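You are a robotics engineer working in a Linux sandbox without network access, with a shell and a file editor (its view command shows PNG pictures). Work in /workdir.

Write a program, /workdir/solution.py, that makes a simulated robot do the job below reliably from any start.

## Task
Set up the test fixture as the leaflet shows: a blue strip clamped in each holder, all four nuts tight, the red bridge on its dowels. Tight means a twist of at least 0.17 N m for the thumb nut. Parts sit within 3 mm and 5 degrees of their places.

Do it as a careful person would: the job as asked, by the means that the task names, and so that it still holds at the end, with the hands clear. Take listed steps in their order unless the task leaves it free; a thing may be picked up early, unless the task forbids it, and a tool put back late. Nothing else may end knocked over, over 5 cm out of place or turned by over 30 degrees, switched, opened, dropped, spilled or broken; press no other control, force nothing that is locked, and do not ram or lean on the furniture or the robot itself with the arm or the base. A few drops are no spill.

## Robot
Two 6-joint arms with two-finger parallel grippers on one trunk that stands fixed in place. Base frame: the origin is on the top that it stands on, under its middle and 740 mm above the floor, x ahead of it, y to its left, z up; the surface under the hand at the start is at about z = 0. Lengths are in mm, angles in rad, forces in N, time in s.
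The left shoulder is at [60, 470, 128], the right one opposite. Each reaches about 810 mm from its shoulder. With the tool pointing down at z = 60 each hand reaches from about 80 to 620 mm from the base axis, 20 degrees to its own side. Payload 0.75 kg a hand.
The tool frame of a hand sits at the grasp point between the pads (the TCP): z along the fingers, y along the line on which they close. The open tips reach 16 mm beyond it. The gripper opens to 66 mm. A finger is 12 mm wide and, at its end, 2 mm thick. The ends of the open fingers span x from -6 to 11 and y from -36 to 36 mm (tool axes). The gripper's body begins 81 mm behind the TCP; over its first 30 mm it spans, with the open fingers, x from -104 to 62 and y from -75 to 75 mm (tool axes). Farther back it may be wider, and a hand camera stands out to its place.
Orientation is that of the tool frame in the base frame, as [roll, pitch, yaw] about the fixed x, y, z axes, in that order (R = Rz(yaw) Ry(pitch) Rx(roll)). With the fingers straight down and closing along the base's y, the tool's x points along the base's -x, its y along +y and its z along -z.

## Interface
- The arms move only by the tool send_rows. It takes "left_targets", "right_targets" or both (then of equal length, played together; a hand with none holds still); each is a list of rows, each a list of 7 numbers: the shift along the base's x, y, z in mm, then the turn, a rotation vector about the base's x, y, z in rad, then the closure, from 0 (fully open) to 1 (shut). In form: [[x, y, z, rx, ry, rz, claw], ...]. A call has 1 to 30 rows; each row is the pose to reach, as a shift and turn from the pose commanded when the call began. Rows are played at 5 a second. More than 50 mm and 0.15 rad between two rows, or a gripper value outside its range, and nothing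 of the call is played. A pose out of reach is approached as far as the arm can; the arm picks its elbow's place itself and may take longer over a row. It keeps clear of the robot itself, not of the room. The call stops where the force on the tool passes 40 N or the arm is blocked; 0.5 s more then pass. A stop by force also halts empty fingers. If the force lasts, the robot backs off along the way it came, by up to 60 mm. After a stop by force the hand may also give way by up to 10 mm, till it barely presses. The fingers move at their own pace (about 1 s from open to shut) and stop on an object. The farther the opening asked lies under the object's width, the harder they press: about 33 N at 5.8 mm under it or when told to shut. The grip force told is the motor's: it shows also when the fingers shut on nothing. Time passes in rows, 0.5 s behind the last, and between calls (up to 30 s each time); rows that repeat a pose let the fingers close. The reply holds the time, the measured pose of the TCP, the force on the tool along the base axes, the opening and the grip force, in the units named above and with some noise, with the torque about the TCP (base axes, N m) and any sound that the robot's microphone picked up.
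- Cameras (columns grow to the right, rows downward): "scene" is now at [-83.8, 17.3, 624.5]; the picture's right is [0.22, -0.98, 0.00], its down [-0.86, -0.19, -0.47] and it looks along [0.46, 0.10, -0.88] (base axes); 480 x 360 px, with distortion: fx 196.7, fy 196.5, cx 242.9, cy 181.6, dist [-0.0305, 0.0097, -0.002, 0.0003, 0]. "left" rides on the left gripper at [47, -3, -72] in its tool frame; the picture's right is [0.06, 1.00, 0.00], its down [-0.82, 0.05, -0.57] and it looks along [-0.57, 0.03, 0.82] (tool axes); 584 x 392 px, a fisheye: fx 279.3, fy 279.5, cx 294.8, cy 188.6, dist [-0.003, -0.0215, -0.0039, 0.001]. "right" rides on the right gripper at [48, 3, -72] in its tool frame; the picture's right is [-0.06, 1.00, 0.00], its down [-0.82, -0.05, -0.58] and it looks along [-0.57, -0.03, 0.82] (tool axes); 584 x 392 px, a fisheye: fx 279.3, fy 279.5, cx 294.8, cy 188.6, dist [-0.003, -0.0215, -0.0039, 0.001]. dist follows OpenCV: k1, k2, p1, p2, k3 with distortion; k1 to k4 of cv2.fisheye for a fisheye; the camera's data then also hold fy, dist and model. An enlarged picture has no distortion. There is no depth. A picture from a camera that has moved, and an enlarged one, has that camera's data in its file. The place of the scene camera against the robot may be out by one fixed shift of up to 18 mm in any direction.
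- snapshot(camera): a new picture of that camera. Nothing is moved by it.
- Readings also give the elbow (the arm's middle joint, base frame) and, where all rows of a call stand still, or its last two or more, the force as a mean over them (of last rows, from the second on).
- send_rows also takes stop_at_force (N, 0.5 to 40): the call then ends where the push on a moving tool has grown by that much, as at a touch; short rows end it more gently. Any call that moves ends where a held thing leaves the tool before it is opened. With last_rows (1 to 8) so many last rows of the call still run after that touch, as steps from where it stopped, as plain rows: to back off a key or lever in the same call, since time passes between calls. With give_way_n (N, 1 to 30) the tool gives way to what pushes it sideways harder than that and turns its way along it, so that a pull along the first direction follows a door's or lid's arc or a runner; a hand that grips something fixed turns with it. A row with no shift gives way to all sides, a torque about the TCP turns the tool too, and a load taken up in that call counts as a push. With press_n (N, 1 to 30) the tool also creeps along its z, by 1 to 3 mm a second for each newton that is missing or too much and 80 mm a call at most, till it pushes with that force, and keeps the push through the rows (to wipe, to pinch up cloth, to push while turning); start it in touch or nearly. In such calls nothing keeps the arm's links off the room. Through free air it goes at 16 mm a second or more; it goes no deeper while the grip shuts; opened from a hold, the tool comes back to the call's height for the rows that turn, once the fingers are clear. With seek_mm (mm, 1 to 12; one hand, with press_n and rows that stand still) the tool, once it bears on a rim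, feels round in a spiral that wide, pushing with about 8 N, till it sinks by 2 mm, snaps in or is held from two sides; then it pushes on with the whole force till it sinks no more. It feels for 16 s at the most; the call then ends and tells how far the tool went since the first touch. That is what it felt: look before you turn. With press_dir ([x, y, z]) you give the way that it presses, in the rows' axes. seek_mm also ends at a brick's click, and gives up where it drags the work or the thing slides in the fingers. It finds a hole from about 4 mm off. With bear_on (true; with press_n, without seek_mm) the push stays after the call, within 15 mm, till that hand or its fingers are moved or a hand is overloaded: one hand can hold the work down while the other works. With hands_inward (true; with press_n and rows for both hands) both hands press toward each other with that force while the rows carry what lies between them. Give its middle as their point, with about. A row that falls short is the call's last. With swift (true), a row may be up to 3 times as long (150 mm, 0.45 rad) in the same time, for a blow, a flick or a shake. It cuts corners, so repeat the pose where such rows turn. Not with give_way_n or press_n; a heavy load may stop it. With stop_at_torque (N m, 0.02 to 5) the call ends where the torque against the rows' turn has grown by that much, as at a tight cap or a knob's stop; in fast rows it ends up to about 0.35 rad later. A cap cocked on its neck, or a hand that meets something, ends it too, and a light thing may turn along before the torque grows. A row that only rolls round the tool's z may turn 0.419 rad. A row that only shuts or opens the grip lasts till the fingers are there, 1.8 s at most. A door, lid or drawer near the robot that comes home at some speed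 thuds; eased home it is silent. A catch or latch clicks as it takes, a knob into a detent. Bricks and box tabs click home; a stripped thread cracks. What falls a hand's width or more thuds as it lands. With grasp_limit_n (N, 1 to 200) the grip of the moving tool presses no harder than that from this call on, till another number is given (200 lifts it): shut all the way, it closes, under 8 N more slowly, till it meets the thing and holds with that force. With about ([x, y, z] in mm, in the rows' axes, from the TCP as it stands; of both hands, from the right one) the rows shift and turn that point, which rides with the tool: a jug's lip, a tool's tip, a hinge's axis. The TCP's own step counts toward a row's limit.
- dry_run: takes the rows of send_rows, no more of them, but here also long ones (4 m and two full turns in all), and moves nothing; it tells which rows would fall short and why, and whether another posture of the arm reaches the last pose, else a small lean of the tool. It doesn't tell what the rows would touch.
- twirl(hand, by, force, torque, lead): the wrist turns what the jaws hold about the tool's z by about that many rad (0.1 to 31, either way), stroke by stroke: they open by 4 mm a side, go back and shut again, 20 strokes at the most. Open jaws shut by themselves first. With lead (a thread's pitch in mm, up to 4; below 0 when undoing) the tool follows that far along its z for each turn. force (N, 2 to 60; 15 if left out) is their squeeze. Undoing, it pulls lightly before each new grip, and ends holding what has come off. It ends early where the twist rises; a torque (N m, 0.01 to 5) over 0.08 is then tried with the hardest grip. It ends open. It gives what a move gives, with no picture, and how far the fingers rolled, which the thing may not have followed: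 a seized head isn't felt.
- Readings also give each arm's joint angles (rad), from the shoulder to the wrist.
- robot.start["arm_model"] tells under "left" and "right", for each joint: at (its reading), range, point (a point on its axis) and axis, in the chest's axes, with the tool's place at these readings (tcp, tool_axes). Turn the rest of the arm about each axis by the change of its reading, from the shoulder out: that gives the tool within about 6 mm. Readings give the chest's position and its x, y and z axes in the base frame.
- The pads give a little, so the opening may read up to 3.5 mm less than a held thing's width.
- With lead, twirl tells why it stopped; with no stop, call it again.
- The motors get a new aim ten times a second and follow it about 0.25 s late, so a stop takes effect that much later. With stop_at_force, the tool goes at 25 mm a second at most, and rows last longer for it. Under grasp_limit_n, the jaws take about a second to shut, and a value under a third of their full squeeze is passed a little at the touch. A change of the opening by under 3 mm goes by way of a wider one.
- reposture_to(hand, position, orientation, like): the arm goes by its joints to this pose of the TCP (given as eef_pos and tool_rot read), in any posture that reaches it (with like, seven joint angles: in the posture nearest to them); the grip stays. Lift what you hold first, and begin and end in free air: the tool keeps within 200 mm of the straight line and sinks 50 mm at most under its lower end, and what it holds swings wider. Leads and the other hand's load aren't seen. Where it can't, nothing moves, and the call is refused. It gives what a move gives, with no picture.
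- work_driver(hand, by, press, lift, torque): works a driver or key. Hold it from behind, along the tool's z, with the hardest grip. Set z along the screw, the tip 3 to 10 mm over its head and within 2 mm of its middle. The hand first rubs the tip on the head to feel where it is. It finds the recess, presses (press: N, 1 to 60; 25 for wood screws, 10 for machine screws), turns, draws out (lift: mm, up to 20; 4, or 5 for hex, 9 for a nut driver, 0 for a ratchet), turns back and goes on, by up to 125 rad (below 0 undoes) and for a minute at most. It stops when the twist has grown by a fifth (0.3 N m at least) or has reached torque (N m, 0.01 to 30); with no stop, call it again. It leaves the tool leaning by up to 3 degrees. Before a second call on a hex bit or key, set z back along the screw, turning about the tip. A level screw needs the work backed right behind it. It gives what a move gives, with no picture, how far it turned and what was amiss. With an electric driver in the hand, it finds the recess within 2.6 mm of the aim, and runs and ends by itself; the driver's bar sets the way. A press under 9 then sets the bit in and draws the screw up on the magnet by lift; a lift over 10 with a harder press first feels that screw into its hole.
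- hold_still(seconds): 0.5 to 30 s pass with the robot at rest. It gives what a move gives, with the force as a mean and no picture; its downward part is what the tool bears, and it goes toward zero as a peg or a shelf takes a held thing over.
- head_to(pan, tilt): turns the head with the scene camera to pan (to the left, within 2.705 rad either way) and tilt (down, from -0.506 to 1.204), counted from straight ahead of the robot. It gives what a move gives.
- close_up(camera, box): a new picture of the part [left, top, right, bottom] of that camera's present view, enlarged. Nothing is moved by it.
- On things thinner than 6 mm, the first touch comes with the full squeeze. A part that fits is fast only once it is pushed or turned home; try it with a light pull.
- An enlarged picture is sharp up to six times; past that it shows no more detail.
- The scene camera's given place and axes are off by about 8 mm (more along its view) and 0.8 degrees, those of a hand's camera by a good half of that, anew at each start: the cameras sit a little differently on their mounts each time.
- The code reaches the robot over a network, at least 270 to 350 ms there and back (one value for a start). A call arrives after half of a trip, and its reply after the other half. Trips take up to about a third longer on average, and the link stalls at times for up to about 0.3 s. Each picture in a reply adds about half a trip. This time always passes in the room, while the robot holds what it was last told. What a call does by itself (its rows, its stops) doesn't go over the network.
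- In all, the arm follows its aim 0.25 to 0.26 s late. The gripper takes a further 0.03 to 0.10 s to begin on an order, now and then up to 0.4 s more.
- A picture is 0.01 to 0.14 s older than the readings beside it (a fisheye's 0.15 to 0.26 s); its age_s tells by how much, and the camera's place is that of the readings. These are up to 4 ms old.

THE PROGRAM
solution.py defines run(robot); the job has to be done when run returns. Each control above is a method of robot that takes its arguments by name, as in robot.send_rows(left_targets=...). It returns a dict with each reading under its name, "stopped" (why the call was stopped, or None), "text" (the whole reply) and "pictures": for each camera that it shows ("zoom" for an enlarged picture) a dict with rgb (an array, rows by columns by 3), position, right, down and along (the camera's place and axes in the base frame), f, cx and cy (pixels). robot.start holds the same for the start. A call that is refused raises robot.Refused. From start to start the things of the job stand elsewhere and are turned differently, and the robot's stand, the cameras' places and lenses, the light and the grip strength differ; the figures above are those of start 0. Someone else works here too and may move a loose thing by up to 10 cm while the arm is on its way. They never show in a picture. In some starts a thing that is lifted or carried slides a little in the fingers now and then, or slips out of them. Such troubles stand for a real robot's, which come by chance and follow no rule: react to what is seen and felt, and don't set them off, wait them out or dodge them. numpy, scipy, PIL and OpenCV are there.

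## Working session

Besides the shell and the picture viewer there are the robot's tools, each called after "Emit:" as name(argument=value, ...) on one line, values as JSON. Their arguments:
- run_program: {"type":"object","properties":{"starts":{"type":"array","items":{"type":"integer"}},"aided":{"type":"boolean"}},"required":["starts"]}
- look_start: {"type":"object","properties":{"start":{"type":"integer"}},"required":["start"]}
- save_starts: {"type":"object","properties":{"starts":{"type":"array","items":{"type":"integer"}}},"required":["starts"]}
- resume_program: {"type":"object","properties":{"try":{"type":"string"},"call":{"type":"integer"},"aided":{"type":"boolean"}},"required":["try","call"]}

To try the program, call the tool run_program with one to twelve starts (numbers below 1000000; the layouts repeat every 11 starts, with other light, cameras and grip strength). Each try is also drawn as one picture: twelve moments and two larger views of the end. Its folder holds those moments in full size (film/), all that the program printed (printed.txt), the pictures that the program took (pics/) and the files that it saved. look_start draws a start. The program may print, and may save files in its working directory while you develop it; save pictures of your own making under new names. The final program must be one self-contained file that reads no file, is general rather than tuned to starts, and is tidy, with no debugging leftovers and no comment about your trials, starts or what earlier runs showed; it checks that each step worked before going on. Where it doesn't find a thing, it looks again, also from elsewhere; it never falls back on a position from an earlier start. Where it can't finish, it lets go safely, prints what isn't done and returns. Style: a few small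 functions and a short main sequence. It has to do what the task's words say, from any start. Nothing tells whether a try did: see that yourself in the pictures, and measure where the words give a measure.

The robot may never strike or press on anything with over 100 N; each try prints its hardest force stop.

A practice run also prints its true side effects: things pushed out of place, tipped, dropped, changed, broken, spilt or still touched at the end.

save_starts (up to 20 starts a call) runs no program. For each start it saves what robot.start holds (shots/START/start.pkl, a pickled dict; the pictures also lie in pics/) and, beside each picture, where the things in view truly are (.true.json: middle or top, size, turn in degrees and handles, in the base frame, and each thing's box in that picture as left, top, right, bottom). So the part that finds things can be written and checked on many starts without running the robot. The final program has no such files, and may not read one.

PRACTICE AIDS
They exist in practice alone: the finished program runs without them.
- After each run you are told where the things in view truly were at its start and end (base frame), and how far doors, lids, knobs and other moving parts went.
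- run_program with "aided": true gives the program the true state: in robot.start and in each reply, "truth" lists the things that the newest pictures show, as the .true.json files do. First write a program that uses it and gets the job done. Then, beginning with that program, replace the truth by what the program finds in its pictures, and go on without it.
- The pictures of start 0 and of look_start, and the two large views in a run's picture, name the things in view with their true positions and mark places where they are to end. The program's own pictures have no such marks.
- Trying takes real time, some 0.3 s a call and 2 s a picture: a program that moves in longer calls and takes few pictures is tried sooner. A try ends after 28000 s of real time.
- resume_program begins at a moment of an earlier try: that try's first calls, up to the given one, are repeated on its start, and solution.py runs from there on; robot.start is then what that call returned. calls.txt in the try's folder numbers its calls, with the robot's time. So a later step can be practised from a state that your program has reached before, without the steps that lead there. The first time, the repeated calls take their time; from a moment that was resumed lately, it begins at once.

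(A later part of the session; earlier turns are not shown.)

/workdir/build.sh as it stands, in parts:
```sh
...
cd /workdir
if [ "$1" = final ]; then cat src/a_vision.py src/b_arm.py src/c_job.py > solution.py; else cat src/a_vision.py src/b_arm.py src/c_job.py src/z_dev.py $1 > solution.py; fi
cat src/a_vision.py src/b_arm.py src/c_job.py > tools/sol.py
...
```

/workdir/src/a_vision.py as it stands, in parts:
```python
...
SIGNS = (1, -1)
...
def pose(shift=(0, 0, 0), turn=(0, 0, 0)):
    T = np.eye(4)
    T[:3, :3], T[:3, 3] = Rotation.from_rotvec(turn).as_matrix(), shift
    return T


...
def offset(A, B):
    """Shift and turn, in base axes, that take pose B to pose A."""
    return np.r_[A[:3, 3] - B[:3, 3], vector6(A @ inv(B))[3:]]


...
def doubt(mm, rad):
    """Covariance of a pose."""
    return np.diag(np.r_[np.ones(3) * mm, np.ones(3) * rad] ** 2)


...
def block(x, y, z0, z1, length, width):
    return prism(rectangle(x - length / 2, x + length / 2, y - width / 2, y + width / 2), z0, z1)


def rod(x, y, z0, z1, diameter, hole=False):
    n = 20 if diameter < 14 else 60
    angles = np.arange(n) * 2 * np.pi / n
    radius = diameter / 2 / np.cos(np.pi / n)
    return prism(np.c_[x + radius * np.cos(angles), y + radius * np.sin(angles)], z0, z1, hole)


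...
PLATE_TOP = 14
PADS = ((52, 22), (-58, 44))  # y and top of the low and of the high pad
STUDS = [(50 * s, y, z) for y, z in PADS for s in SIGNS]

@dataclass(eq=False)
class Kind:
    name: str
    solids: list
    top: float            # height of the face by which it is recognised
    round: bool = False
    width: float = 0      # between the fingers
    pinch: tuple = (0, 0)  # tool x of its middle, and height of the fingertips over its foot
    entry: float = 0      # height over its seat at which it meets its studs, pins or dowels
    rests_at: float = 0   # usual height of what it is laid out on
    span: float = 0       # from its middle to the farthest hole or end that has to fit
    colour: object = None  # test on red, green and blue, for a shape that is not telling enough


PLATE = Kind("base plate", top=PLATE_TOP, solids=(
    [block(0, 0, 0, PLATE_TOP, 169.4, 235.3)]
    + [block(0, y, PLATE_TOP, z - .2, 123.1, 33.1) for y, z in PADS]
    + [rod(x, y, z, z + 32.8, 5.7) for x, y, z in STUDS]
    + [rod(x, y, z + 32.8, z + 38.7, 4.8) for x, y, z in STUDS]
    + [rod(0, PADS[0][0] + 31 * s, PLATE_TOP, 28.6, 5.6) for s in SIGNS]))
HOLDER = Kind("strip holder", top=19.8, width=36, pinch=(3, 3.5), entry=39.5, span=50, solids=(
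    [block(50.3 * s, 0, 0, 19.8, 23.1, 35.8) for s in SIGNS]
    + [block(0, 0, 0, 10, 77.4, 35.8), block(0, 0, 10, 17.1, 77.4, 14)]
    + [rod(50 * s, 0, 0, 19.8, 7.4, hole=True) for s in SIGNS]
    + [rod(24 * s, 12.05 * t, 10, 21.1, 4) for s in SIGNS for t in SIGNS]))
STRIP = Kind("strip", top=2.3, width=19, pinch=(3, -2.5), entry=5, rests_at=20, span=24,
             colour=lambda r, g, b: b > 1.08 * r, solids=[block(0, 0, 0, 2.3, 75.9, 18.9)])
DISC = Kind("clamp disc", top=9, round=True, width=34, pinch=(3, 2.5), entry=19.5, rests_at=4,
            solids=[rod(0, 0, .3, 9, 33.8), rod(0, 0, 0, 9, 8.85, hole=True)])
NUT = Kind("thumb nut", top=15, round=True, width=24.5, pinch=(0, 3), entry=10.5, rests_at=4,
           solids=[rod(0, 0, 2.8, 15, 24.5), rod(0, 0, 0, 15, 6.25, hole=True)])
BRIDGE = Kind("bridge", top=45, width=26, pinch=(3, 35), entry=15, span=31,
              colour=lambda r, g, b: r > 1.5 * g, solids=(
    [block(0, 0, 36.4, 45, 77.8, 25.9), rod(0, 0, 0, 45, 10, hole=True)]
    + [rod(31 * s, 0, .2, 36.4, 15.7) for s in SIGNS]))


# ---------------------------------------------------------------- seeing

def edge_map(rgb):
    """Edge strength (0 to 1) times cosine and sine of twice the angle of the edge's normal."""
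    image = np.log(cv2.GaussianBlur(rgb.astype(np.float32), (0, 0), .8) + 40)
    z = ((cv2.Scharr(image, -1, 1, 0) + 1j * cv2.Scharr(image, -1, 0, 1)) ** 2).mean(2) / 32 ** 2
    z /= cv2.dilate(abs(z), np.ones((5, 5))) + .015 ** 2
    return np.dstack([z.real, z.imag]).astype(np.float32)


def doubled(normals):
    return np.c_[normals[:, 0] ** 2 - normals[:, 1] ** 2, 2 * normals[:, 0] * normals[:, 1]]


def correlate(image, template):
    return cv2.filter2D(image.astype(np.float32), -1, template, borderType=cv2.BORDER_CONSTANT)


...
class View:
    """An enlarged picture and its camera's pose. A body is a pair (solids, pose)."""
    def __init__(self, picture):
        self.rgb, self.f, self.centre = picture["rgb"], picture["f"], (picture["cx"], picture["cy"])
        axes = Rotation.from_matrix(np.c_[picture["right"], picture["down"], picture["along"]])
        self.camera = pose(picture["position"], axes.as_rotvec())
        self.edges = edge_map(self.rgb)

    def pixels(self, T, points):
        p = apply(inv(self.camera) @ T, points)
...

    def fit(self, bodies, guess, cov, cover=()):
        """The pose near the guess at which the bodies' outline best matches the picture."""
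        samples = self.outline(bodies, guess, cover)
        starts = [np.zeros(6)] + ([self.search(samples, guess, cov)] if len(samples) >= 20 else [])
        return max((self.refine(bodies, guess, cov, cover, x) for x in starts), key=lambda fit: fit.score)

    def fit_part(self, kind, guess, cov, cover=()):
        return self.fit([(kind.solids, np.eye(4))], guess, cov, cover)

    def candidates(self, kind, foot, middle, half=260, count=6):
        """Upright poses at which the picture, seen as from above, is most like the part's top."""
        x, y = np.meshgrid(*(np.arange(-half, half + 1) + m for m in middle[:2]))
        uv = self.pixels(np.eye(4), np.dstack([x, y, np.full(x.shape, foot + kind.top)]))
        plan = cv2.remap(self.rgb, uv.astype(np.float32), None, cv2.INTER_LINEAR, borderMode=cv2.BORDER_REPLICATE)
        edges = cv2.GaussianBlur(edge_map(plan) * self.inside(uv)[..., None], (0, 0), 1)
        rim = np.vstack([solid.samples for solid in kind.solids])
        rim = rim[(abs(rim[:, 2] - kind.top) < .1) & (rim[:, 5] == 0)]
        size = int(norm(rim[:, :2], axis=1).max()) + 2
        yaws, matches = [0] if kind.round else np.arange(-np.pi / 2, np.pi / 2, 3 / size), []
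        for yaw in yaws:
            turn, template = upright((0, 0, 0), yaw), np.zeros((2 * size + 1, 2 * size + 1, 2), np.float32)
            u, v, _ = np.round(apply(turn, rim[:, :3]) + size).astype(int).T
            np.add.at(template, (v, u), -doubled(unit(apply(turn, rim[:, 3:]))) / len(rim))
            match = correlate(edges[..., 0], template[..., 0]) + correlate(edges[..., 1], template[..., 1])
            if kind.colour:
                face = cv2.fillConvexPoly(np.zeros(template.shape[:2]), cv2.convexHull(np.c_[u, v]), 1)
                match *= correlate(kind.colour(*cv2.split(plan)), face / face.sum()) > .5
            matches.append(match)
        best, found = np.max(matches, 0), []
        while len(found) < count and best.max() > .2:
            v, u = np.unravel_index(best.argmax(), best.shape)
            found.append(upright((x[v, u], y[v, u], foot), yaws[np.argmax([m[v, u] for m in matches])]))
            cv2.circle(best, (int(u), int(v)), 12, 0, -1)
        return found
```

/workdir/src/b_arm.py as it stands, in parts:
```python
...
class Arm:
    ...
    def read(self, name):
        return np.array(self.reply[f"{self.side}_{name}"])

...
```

```bash
cd /workdir && cp -r src src_v1 && python3 - <<'E'
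import re
s=open('src/a_vision.py').read()
a=s.index('@dataclass(eq=False)\nclass Kind'); b=s.index('# ---------------------------------------------------------------- seeing')
s=s[:a]+'''@dataclass
class Hold:
    """A way to pinch a part: its width there, the place of the fingertips and the hand's yaw."""
    width: float
    place: tuple
    yaw: float = 0


@dataclass(eq=False)
class Kind:
    name: str
    solids: list
    top: float           # height of the face by which it is recognised
    holds: tuple = ()
    round: bool = False
    entry: float = 0     # height over its seat at which it meets its studs, pins or dowels
    rests_at: float = 0  # usual height of what it is laid out on
    span: float = 0      # from its middle to the farthest hole or end that has to fit
    tint: tuple = None   # weights of red, green and blue that make it stand out


PLATE = Kind("base plate", top=PLATE_TOP, solids=(
    [block(0, 0, 0, PLATE_TOP, 169.4, 235.3)]
    + [block(0, y, PLATE_TOP, z - .2, 123.1, 33.1) for y, z in PADS]
    + [rod(x, y, z, z + 32.8, 5.7) for x, y, z in STUDS]
    + [rod(x, y, z + 32.8, z + 38.7, 4.8) for x, y, z in STUDS]
    + [rod(0, PADS[0][0] + 31 * s, PLATE_TOP, 28.6, 5.6) for s in SIGNS]))
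HOLDER = Kind("strip holder", top=19.8, entry=39.5, span=50, solids=(
    [block(50.3 * s, 0, 0, 19.8, 23.1, 35.8) for s in SIGNS]
    + [block(0, 0, 0, 10, 77.4, 35.8), block(0, 0, 10, 17.1, 77.4, 14)]
    + [rod(50 * s, 0, 0, 19.8, 7.4, hole=True) for s in SIGNS]
    + [rod(24 * s, 12.05 * t, 10, 21.1, 4) for s in SIGNS for t in SIGNS]),
    holds=(Hold(36, (0, 0, 3.5)), Hold(52, (0, 12, 12), np.pi / 2)))
STRIP = Kind("strip", top=2.3, entry=5, rests_at=20, span=24, tint=(-1, 0, 1),
             solids=[block(0, 0, 0, 2.3, 75.9, 18.9)], holds=(Hold(19, (0, 0, -2.5)),))
DISC = Kind("clamp disc", top=9, round=True, entry=19.5, rests_at=4, holds=(Hold(34, (0, 0, 2.5)),),
            solids=[rod(0, 0, .3, 9, 33.8), rod(0, 0, 0, 9, 8.85, hole=True)])
NUT = Kind("thumb nut", top=15, round=True, entry=6, rests_at=4, holds=(Hold(24.5, (0, 0, 3.5)),),
           solids=[rod(0, 0, 2.8, 15, 24.5), rod(0, 0, 0, 15, 6.25, hole=True)])
BRIDGE = Kind("bridge", top=45, entry=15, span=31, tint=(1, -1, 0), solids=(
    [block(0, 0, 36.4, 45, 77.8, 25.9), rod(0, 0, 0, 45, 10, hole=True)]
    + [rod(31 * s, 0, .2, 36.4, 15.7) for s in SIGNS]), holds=(Hold(26, (0, 0, 35)),))


'''+s[b:]
s=s.replace('''def edge_map(rgb):
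    """Edge strength (0 to 1) times cosine and sine of twice the angle of the edge's normal."""
    image = np.log(cv2.GaussianBlur(rgb.astype(np.float32), (0, 0), .8) + 40)
''','''def edge_map(rgb, tint=None):
    """Edge strength (0 to 1) times cosine and sine of twice the angle of the edge's normal."""
    image = np.log(cv2.GaussianBlur(rgb.astype(np.float32), (0, 0), .8) + 40)
    if tint:
        image = np.dstack([.5 * (image @ tint).clip(0)] * 3)
''')
s=s.replace('''        self.edges = edge_map(self.rgb)

    def pixels''','''        self.edges = None

    def pixels''')
s=s.replace('''    def fit(self, bodies, guess, cov, cover=()):
        """The pose near the guess at which the bodies' outline best matches the picture."""
''','''    def fit(self, bodies, guess, cov, cover=(), tint=None):
        """The pose near the guess at which the bodies' outline best matches the picture."""
        self.edges = edge_map(self.rgb, tint)
''')
s=s.replace("guess, cov, cover)\n\n    def candidates","guess, cov, cover, kind.tint)\n\n    def candidates")
s=s.replace("edge_map(plan) *","edge_map(plan, kind.tint) *")
s=s.replace('''            match = correlate(edges[..., 0], template[..., 0]) + correlate(edges[..., 1], template[..., 1])
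            if kind.colour:
                face = cv2.fillConvexPoly(np.zeros(template.shape[:2]), cv2.convexHull(np.c_[u, v]), 1)
                match *= correlate(kind.colour(*cv2.split(plan)), face / face.sum()) > .5
            matches.append(match)
''','''            matches.append(correlate(edges[..., 0], template[..., 0]) + correlate(edges[..., 1], template[..., 1]))
''')
open('src/a_vision.py','w').write(s)
E
cat > tools/t_tint.py <<'E'
import sys,pickle; sys.path.insert(0,'src')
from a_vision import *
np.set_printoptions(precision=2,suppress=True,linewidth=200)
for s in (2,4,5):
    d=pickle.load(open(f'runs/007_start{s}/log.pkl','rb'))
    pics={l['n']:l['reply'] for l in d['log'] if l['call']=='close_up'}
    done=set()
    for l in d['log']:
        if l['call']=='fit' and l['name'] in('strip','bridge'):
            k=STRIP if l['name']=='strip' else BRIDGE
            v=View(pics[l['n']]['pictures']['zoom']) if l['n']>4 else None
            if v is None: continue
            v.camera=l['camera']
            if l['who']=='find':
                if (l['n'],k) in done: continue
                done.add((l['n'],k))
                print(s,l['n'],k.name,'cands',[(f.pose[:3,3].round(1).tolist(),round(f.score,2)) for g in v.candidates(k,k.rests_at,l['guess'][:2,3],150) for f in [v.fit_part(k,g,l['cov'])]])
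                continue
            f=v.fit_part(k,l['guess'],l['cov'])
            print(s,l['n'],k.name,l['who'],'old',round(l['fit']['score'],2),offset(l['fit']['pose'],l['guess'])*[1,1,1,57,57,57],'new',round(f.score,2),offset(f.pose,l['guess'])*[1,1,1,57,57,57])
    cam=[l['camera'] for l in d['log'] if l['call']=='fit' and l['n']==4][0]
    for n,m in ((3,(120,250)),(4,(120,-250))):
        v=View(pics[n]['pictures']['zoom']); v.camera=cam
        for k in (STRIP,BRIDGE):
            print(s,n,k.name,[(f.pose[:3,3].round(0).tolist(),round(f.score,2)) for g in v.candidates(k,k.rests_at,m,250) for f in [v.fit_part(k,g,doubt((2,2,3),(.01,.01,.04)))]])
E
python3 tools/t_tint.py | sed 's/np.float64//g;s/  */ /g'
```

```text
2 91 strip cands [([14.0, -194.2, 18.1], (0.91)), ([33.4, -240.9, 17.9], (0.85)), ([20.7, -246.0, 18.4], (0.61)), ([1.6, -199.4, 18.2], (0.62)), ([44.9, -236.1, 17.5], (0.59)), ([14.0, -194.2, 18.0], (0.91))]
2 93 strip pick old 0.84 [-0.21 0.12 0.27 -0.06 0.12 0.01] new 0.92 [ 0.11 0.23 -1.15 0.05 -0.07 0.09]
2 102 strip see_held old 0.75 [-1.71 -0.09 0.09 0.23 -1.3 -0.01] new 0.93 [-0.1 -0.17 -1.03 0.08 -0.34 0.01]
2 107 strip see_held old 0.69 [-1.35 0.03 0.7 0.2 -1.57 -0.01] new 0.94 [ 1.55 -0.04 -0.66 0.02 1.24 -0.11]
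2 114 strip see_held old 0.64 [-1.48 0.27 1.78 0.2 -6.28 0.04] new 0.93 [ 2.9 0.05 -0.39 -0.1 -1.62 -0.18]
2 118 strip place old 0.71 [-0.74 -0.12 4.79 0.84 -5.51 -0.17] new 0.97 [ 3.12 -0.27 2.07 -0.15 -1.06 -0.46]
2 123 strip cands [([33.0, -240.7, 18.2], (0.91)), ([21.6, -245.4, 18.4], (0.62)), ([33.1, -240.7, 18.0], (0.91)), ([8.7, -250.8, 18.1], (0.49)), ([57.6, -230.5, 18.4], (0.46))]
2 125 strip pick old 0.85 [ 0.2 -0.1 0.32 -0.06 0.14 -0.04] new 0.91 [ 0.59 0.03 -1.16 0.04 -0.03 0.01]
2 134 strip see_held old 0.68 [-0.68 0.03 0.23 -0.21 0.46 -0.01] new 0.93 [-0.65 0.02 -0.21 0.03 -0.05 -0.01]
2 141 strip see_held old 0.72 [-0.98 -0.22 0.62 0.05 -1.66 0.02] new 0.93 [ 0.38 -0.25 0. -0.02 -0.32 -0.06]
2 148 strip see_held old 0.72 [ 1.04 0.19 0.21 -0.09 -1.7 -0.08] new 0.93 [ 1.49 0.2 -0.31 -0.09 -0.5 -0.08]
2 152 strip place old 0.78 [ 0.18 0.57 0.86 -0. -0.75 0.33] new 0.96 [-0.1 0.6 0.89 -0.01 -0.02 0.38]
2 478 bridge cands [([-29.8, 112.6, 0.8], (0.9)), ([-29.8, 112.8, 1.0], (0.89)), ([-29.9, 112.3, 0.5], (0.9)), ([-21.0, 137.5, 0.9], (0.45)), ([-38.0, 89.7, 0.5], (0.39))]
2 480 bridge pick old 0.86 [-0.18 0.28 -0.32 -0. -0.03 0.01] new 0.88 [-0.24 0.08 -0.7 -0.2 0.01 0.07]
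2 489 bridge see_held old 0.82 [ 0.16 -0.05 -0.25 0.09 -0.43 -0.16] new 0.83 [ 0.14 -0.15 -0.48 -0.28 -0.41 -0.16]
2 498 bridge see_held old 0.83 [0.39 0.06 0.29 0.06 0.12 0.02] new 0.83 [ 0.39 -0.09 0.08 -0.35 0.1 0.03]
2 508 bridge see_held old 0.82 [-0.27 0.25 -0.08 0.16 -0.08 -0.04] new 0.86 [-0.24 0.05 -0.3 -0.33 -0.11 -0.04]
2 512 bridge place old 0.87 [0.17 0.31 0.53 0.51 0.1 0.16] new 0.87 [ 0.23 0.01 0.26 -0.15 -0.03 0.17]
2 3 strip []
2 3 bridge [([-30.0, 114.0, 0.0], (0.89)), ([-30.0, 115.0, -4.0], (0.89)), ([-31.0, 112.0, 5.0], (0.88)), ([-21.0, 139.0, -0.0], (0.42)), ([-39.0, 89.0, 0.0], (0.41)), ([-55.0, 122.0, 0.0], (0.25))]
2 4 strip [([32.0, -240.0, 19.0], (0.83)), ([13.0, -194.0, 19.0], (0.84)), ([24.0, -189.0, 20.0], (0.6)), ([43.0, -235.0, 20.0], (0.59)), ([-1.0, -199.0, 20.0], (0.61)), ([19.0, -245.0, 20.0], (0.61))]
2 4 bridge []
4 75 strip cands [([242.8, 298.9, 17.1], (0.85)), ([242.4, 247.9, 17.2], (0.9)), ([255.3, 299.5, 15.2], (0.61)), ([229.2, 299.7, 15.4], (0.62)), ([242.4, 247.9, 17.1], (0.9)), ([229.3, 248.1, 15.7], (0.62))]
4 77 strip pick old 0.92 [ 2.21 -0.08 -3.12 0.01 0.43 -0.02] new 0.9 [ 2.66 0.03 -5.14 -0.09 -0.05 -0.03]
4 90 strip see_held old 0.73 [-1.88 1.04 3.34 -0.45 -2.56 -0.1 ] new 0.88 [ 1.54 1.29 0.99 -0.17 0.16 0.12]
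4 93 strip see_held old 0.71 [-0.56 0.12 -0.74 -0.28 -0.64 -0.11] new 0.89 [ 2.88 0.29 -2.68 0.06 2.41 0.24]
4 100 strip see_held old 0.78 [ 3.42 -0.03 0.81 0.1 -2.98 0.11] new 0.89 [ 3.23 -0.08 1.42 0.07 -1.69 0.22]
4 104 strip place old 0.85 [ 2.93 0.18 0.6 -0.09 -2.85 0.26] new 0.91 [ 2.67 0.17 1.43 -0.01 -1.41 0.33]
4 109 strip cands [([242.2, 298.7, 17.0], (0.89)), ([242.2, 298.7, 16.9], (0.89)), ([228.7, 298.8, 15.4], (0.62)), ([267.7, 298.5, 15.2], (0.49)), ([216.7, 298.9, 15.6], (0.49))]
4 111 strip pick old 0.91 [ 1.8 0.03 -2.96 -0.02 0.36 -0.06] new 0.91 [ 2.29 0.12 -5.04 -0.09 -0.12 -0.04]
4 118 strip see_held old 0.84 [ 0.53 1.38 1.17 -0.3 1.83 -0.07] new 0.85 [ 0.99 1.47 -1.16 -0.56 0.22 0. ]
4 127 strip see_held old 0.83 [-0.01 -0.28 -0.48 0.09 -1.18 0.19] new 0.9 [ 0.32 -0.17 -1.78 -0.07 -1.55 0.18]
4 136 strip see_held old 0.81 [ 0.09 -0.19 -0.05 0.03 -0.02 0.02] new 0.92 [ 0.41 -0.09 -1.23 -0.13 -0.87 -0.01]
4 140 strip place old 0.93 [ 0.21 2. -14.73 -0.85 1.78 -0.89] new 0.94 [ 0.64 2.21 -16.93 -0.42 0.24 -1.03]
4 3 strip [([242.0, 299.0, 20.0], (0.7)), ([242.0, 249.0, 19.0], (0.7)), ([247.0, 302.0, 14.0], (0.71)), ([228.0, 299.0, 20.0], (0.48)), ([228.0, 249.0, 20.0], (0.48)), ([247.0, 252.0, 13.0], (0.71))]
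4 3 bridge []
4 4 strip []
4 4 bridge [([272.0, -161.0, -1.0], (0.68))]
5 62 strip cands [([248.6, 269.1, 16.0], (0.9)), ([267.7, 316.5, 15.5], (0.75)), ([252.4, 322.5, 15.8], (0.6)), ([248.6, 269.0, 15.9], (0.9)), ([233.9, 275.0, 15.3], (0.62)), ([279.5, 311.6, 15.8], (0.54))]
5 64 strip pick old 0.87 [ 2.04 -0.71 -3.06 0.18 0.46 0. ] new 0.9 [ 2.61 -0.89 -5.02 0.04 0.17 0. ]
5 75 strip see_held old 0.76 [-2.05 0.2 2.12 0.06 -1.73 0.08] new 0.84 [-0.18 0.26 0.83 0.04 0.2 -0.07]
5 79 strip see_held old 0.7 [-1.41 0.12 0.87 -0.12 -0.86 -0.11] new 0.87 [ 1.81 0.16 -0.73 -0.02 2. -0.07]
5 86 strip see_held old 0.74 [ 3.51 -0.11 -1.68 -0.01 -3.21 0.04] new 0.88 [ 3.23 -0.07 -1. 0.04 -1.92 0.09]
5 90 strip place old 0.82 [ 2.67 0.27 0.64 -0.12 -2.9 0.1 ] new 0.93 [ 2.35 0.34 1.53 -0.05 -1.5 0.14]
5 95 strip cands [([266.1, 317.2, 15.6], (0.87)), ([277.6, 312.9, 14.4], (0.61)), ([252.6, 323.0, 14.2], (0.61)), ([289.6, 308.0, 14.7], (0.5)), ([239.6, 328.1, 14.5], (0.47))]
5 97 strip pick old 0.87 [ 0.67 0.14 -3.29 0.14 0.34 -0.18] new 0.89 [ 1.2 -0.05 -5.23 -0.02 0.02 -0.17]
5 104 strip see_held old 0.82 [-0.29 0.12 0.54 0.02 -0.04 0.06] new 0.85 [ 0.02 0.13 -0.61 0.02 -0.23 0.1 ]
5 107 strip see_held old 0.83 [-0.22 -0.13 -0.39 0.06 -0.01 0. ] new 0.86 [ 0.05 -0.14 -1.4 0.07 -0.13 0. ]
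5 118 strip see_held old 0.81 [ 0.05 0.09 0.62 -0.01 0.05 0.01] new 0.88 [ 0.35 0.09 -0.31 0.01 -0.5 0.03]
5 122 strip place old 0.91 [ 0.12 -0.35 -14.85 -0.11 1.52 0.1 ] new 0.92 [ 0.52 -0.37 -16.32 -0.04 0.64 0.09]
5 3 strip [([270.0, 315.0, 19.0], (0.71)), ([251.0, 268.0, 19.0], (0.71)), ([281.0, 310.0, 20.0], (0.51)), ([262.0, 264.0, 20.0], (0.51)), ([256.0, 320.0, 20.0], (0.5)), ([238.0, 273.0, 20.0], (0.5))]
5 3 bridge []
5 4 strip []
5 4 bridge [([194.0, -224.0, 0.0], (0.72)), ([196.0, -226.0, -5.0], (0.72)), ([192.0, -221.0, 5.0], (0.71))]
```

```bash
cd /workdir && python3 - <<'E'
s=open('src/a_vision.py').read()
a=s.index('def edge_map'); b=s.index('def doubled')
s=s[:a]+'''def edge_map(rgb, tint=None):
    """Edge strength (0 to 1) times cosine and sine of twice the angle of the edge's normal."""
    image = cv2.GaussianBlur(rgb.astype(np.float32), (0, 0), .8) + 40
    if tint:
        image = np.dstack([.5 * (image @ tint) / cv2.GaussianBlur(image.mean(2), (0, 0), 8)] * 3)
    else:
        image = np.log(image)
    z = ((cv2.Scharr(image, -1, 1, 0) + 1j * cv2.Scharr(image, -1, 0, 1)) ** 2).mean(2) / 32 ** 2
    z *= cv2.dilate(image.mean(2), np.ones((9, 9))) > .02
    z /= cv2.dilate(abs(z), np.ones((5, 5))) + .015 ** 2
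    return np.dstack([z.real, z.imag]).astype(np.float32)


'''+s[b:]
open('src/a_vision.py','w').write(s)
E
python3 tools/t_tint.py | sed 's/np.float64//g;s/  */ /g;s/old.*new//' | cut -c1-150
```

```text
2 91 strip cands [([13.8, -194.3, 19.7], (1.02)), ([33.2, -240.7, 18.9], (0.97)), ([21.8, -245.7, 18.3], (0.71)), ([13.7, -194.3, 19.9], (1.01)), ([13
2 93 strip pick  1.03 [-0.09 0.17 -0.06 0.01 -0.02 0.08]
2 102 strip see_held  0.97 [-0.1 -0.15 -0.81 0.04 -0.18 -0. ]
2 107 strip see_held  0.98 [ 1.62 -0.03 -0.63 -0.01 1.15 -0.08]
2 114 strip see_held  0.96 [ 2.94 0.05 -0.36 -0.07 -1.73 -0.17]
2 118 strip place  1.01 [ 3.19 -0.28 1.89 -0.03 -1.41 -0.42]
2 123 strip cands [([32.8, -240.8, 19.8], (1.02)), ([32.8, -240.8, 20.0], (1.01)), ([32.9, -240.7, 19.5], (1.02)), ([9.6, -250.4, 19.8], (0.55)), ([57
2 125 strip pick  1.02 [ 0.4 -0.03 -0.12 0.01 -0.01 0. ]
2 134 strip see_held  0.96 [-0.65 0.03 -0.09 -0.06 -0.04 -0.01]
2 141 strip see_held  0.97 [ 0.45 -0.25 -0. -0.02 -0.4 -0.04]
2 148 strip see_held  0.97 [ 1.53 0.19 -0.48 -0.08 -0.18 -0.1 ]
2 152 strip place  1.01 [-0.02 0.59 0.57 -0. 0.09 0.37]
2 478 bridge cands [([-29.8, 112.4, 0.7], (0.96)), ([-29.8, 112.6, 1.0], (0.96)), ([-29.9, 112.1, 0.4], (0.96)), ([-38.1, 89.3, 0.7], (0.4)), ([-21.0,
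2 480 bridge pick  0.94 [-0.2 0.02 -0.56 -0.17 -0.03 0.05]
2 489 bridge see_held  0.93 [ 0.13 -0.12 -0.34 -0.16 -0.38 -0.21]
2 498 bridge see_held  0.92 [ 0.4 -0.05 0.19 -0.21 0.12 -0.02]
2 508 bridge see_held  0.93 [-0.22 0.05 -0.21 -0.23 -0.11 -0.09]
2 512 bridge place  0.96 [0.24 0.01 0.27 0.03 0.01 0.12]
2 3 strip [([151.0, 197.0, 20.0], (0.6)), ([-68.0, 45.0, 20.0], (0.56)), ([-70.0, 26.0, 20.0], (0.27)), ([-80.0, 48.0, 20.0], (0.56)), ([176.0, 165.0,
2 3 bridge [([-30.0, 114.0, -1.0], (0.94)), ([-29.0, 116.0, -5.0], (0.94)), ([-31.0, 113.0, 4.0], (0.92)), ([-21.0, 139.0, -0.0], (0.43)), ([-39.0, 89
2 4 strip [([32.0, -240.0, 20.0], (0.95)), ([13.0, -194.0, 20.0], (0.96)), ([14.0, -194.0, 19.0], (0.96)), ([0.0, -199.0, 20.0], (0.7)), ([31.0, -240.
2 4 bridge []
4 75 strip cands [([242.0, 247.8, 19.9], (1.02)), ([242.4, 298.1, 19.7], (1.01)), ([229.3, 247.9, 19.5], (0.69)), ([242.0, 247.8, 19.8], (1.02)), ([22
4 77 strip pick  1.03 [ 2.38 -0.07 -3.49 -0.02 0.2 -0.03]
4 90 strip see_held  0.96 [ 1.47 1.23 1.61 -0.15 -0.11 0.09]
4 93 strip see_held  0.97 [ 2.82 0.26 -2.3 0.07 2.38 0.23]
4 100 strip see_held  0.98 [ 3.21 -0.11 1.59 0.11 -2.01 0.16]
4 104 strip place  1.01 [ 2.66 0.14 1.68 -0.04 -1.68 0.28]
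4 109 strip cands [([241.8, 298.6, 19.7], (1.03)), ([241.9, 298.6, 19.5], (1.03)), ([228.8, 298.7, 19.1], (0.69)), ([216.7, 298.8, 19.2], (0.56)), ([2
4 111 strip pick  1.03 [ 1.99 0.04 -3.38 -0.03 0.15 -0.05]
4 118 strip see_held  0.96 [ 0.94 1.43 -0.47 -0.29 -0.16 0.01]
4 127 strip see_held  0.96 [ 0.28 -0.23 -1.19 0.03 -1.86 0.14]
4 136 strip see_held  0.97 [ 0.37 -0.12 -0.84 -0.03 -0.85 -0.02]
4 140 strip place  0.99 [ 0.51 2.12 -15.85 -0.32 0.79 -1.04]
4 3 strip [([241.0, 249.0, 20.0], (0.95)), ([242.0, 299.0, 20.0], (0.95)), ([237.0, 296.0, 26.0], (0.93)), ([245.0, 251.0, 14.0], (0.95)), ([237.0, 24
4 3 bridge [([227.0, 292.0, 0.0], (0.24))]
4 4 strip []
4 4 bridge [([272.0, -161.0, -1.0], (0.79)), ([125.0, -313.0, -0.0], (0.28)), ([139.0, -146.0, -0.0], (0.38)), ([133.0, -226.0, -1.0], (0.31)), ([136.
5 62 strip cands [([248.1, 269.0, 18.4], (1.02)), ([266.8, 315.5, 18.5], (0.88)), ([252.0, 321.6, 18.3], (0.69)), ([235.8, 273.9, 18.5], (0.73)), ([24
5 64 strip pick  1.02 [ 2.26 -0.81 -3.43 0.14 0.35 0.02]
5 75 strip see_held  0.93 [-0.22 0.23 1.4 -0.08 -0.09 -0.07]
5 79 strip see_held  0.94 [ 1.76 0.14 -0.39 -0.07 1.97 -0.08]
5 86 strip see_held  0.95 [ 3.24 -0.1 -0.89 0. -2.29 0.07]
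5 90 strip place  1.01 [ 2.37 0.31 1.66 -0.09 -1.85 0.13]
5 95 strip cands [([265.4, 316.7, 17.9], (1.0)), ([265.5, 316.7, 17.8], (1.0)), ([252.3, 322.0, 17.7], (0.7)), ([239.2, 327.2, 17.8], (0.54)), ([289.2
5 97 strip pick  1.02 [ 0.87 0.04 -3.66 0.08 0.22 -0.16]
5 104 strip see_held  0.93 [-0.01 0.1 0.04 0.03 -0.47 0.06]
5 107 strip see_held  0.91 [ 0.05 -0.16 -0.87 0.06 -0.4 -0.01]
5 118 strip see_held  0.93 [ 0.35 0.07 0.01 0.01 -0.47 0.02]
5 122 strip place  0.98 [ 0.44 -0.37 -15.59 -0.07 0.98 0.09]
5 3 strip [([250.0, 268.0, 20.0], (0.93)), ([269.0, 314.0, 20.0], (0.92)), ([253.0, 269.0, 16.0], (0.92)), ([266.0, 313.0, 24.0], (0.91)), ([272.0, 31
5 3 bridge []
5 4 strip []
5 4 bridge [([194.0, -224.0, -0.0], (0.88)), ([192.0, -222.0, 4.0], (0.86)), ([196.0, -226.0, -5.0], (0.88)), ([115.0, -307.0, -0.0], (0.28)), ([193.0
```

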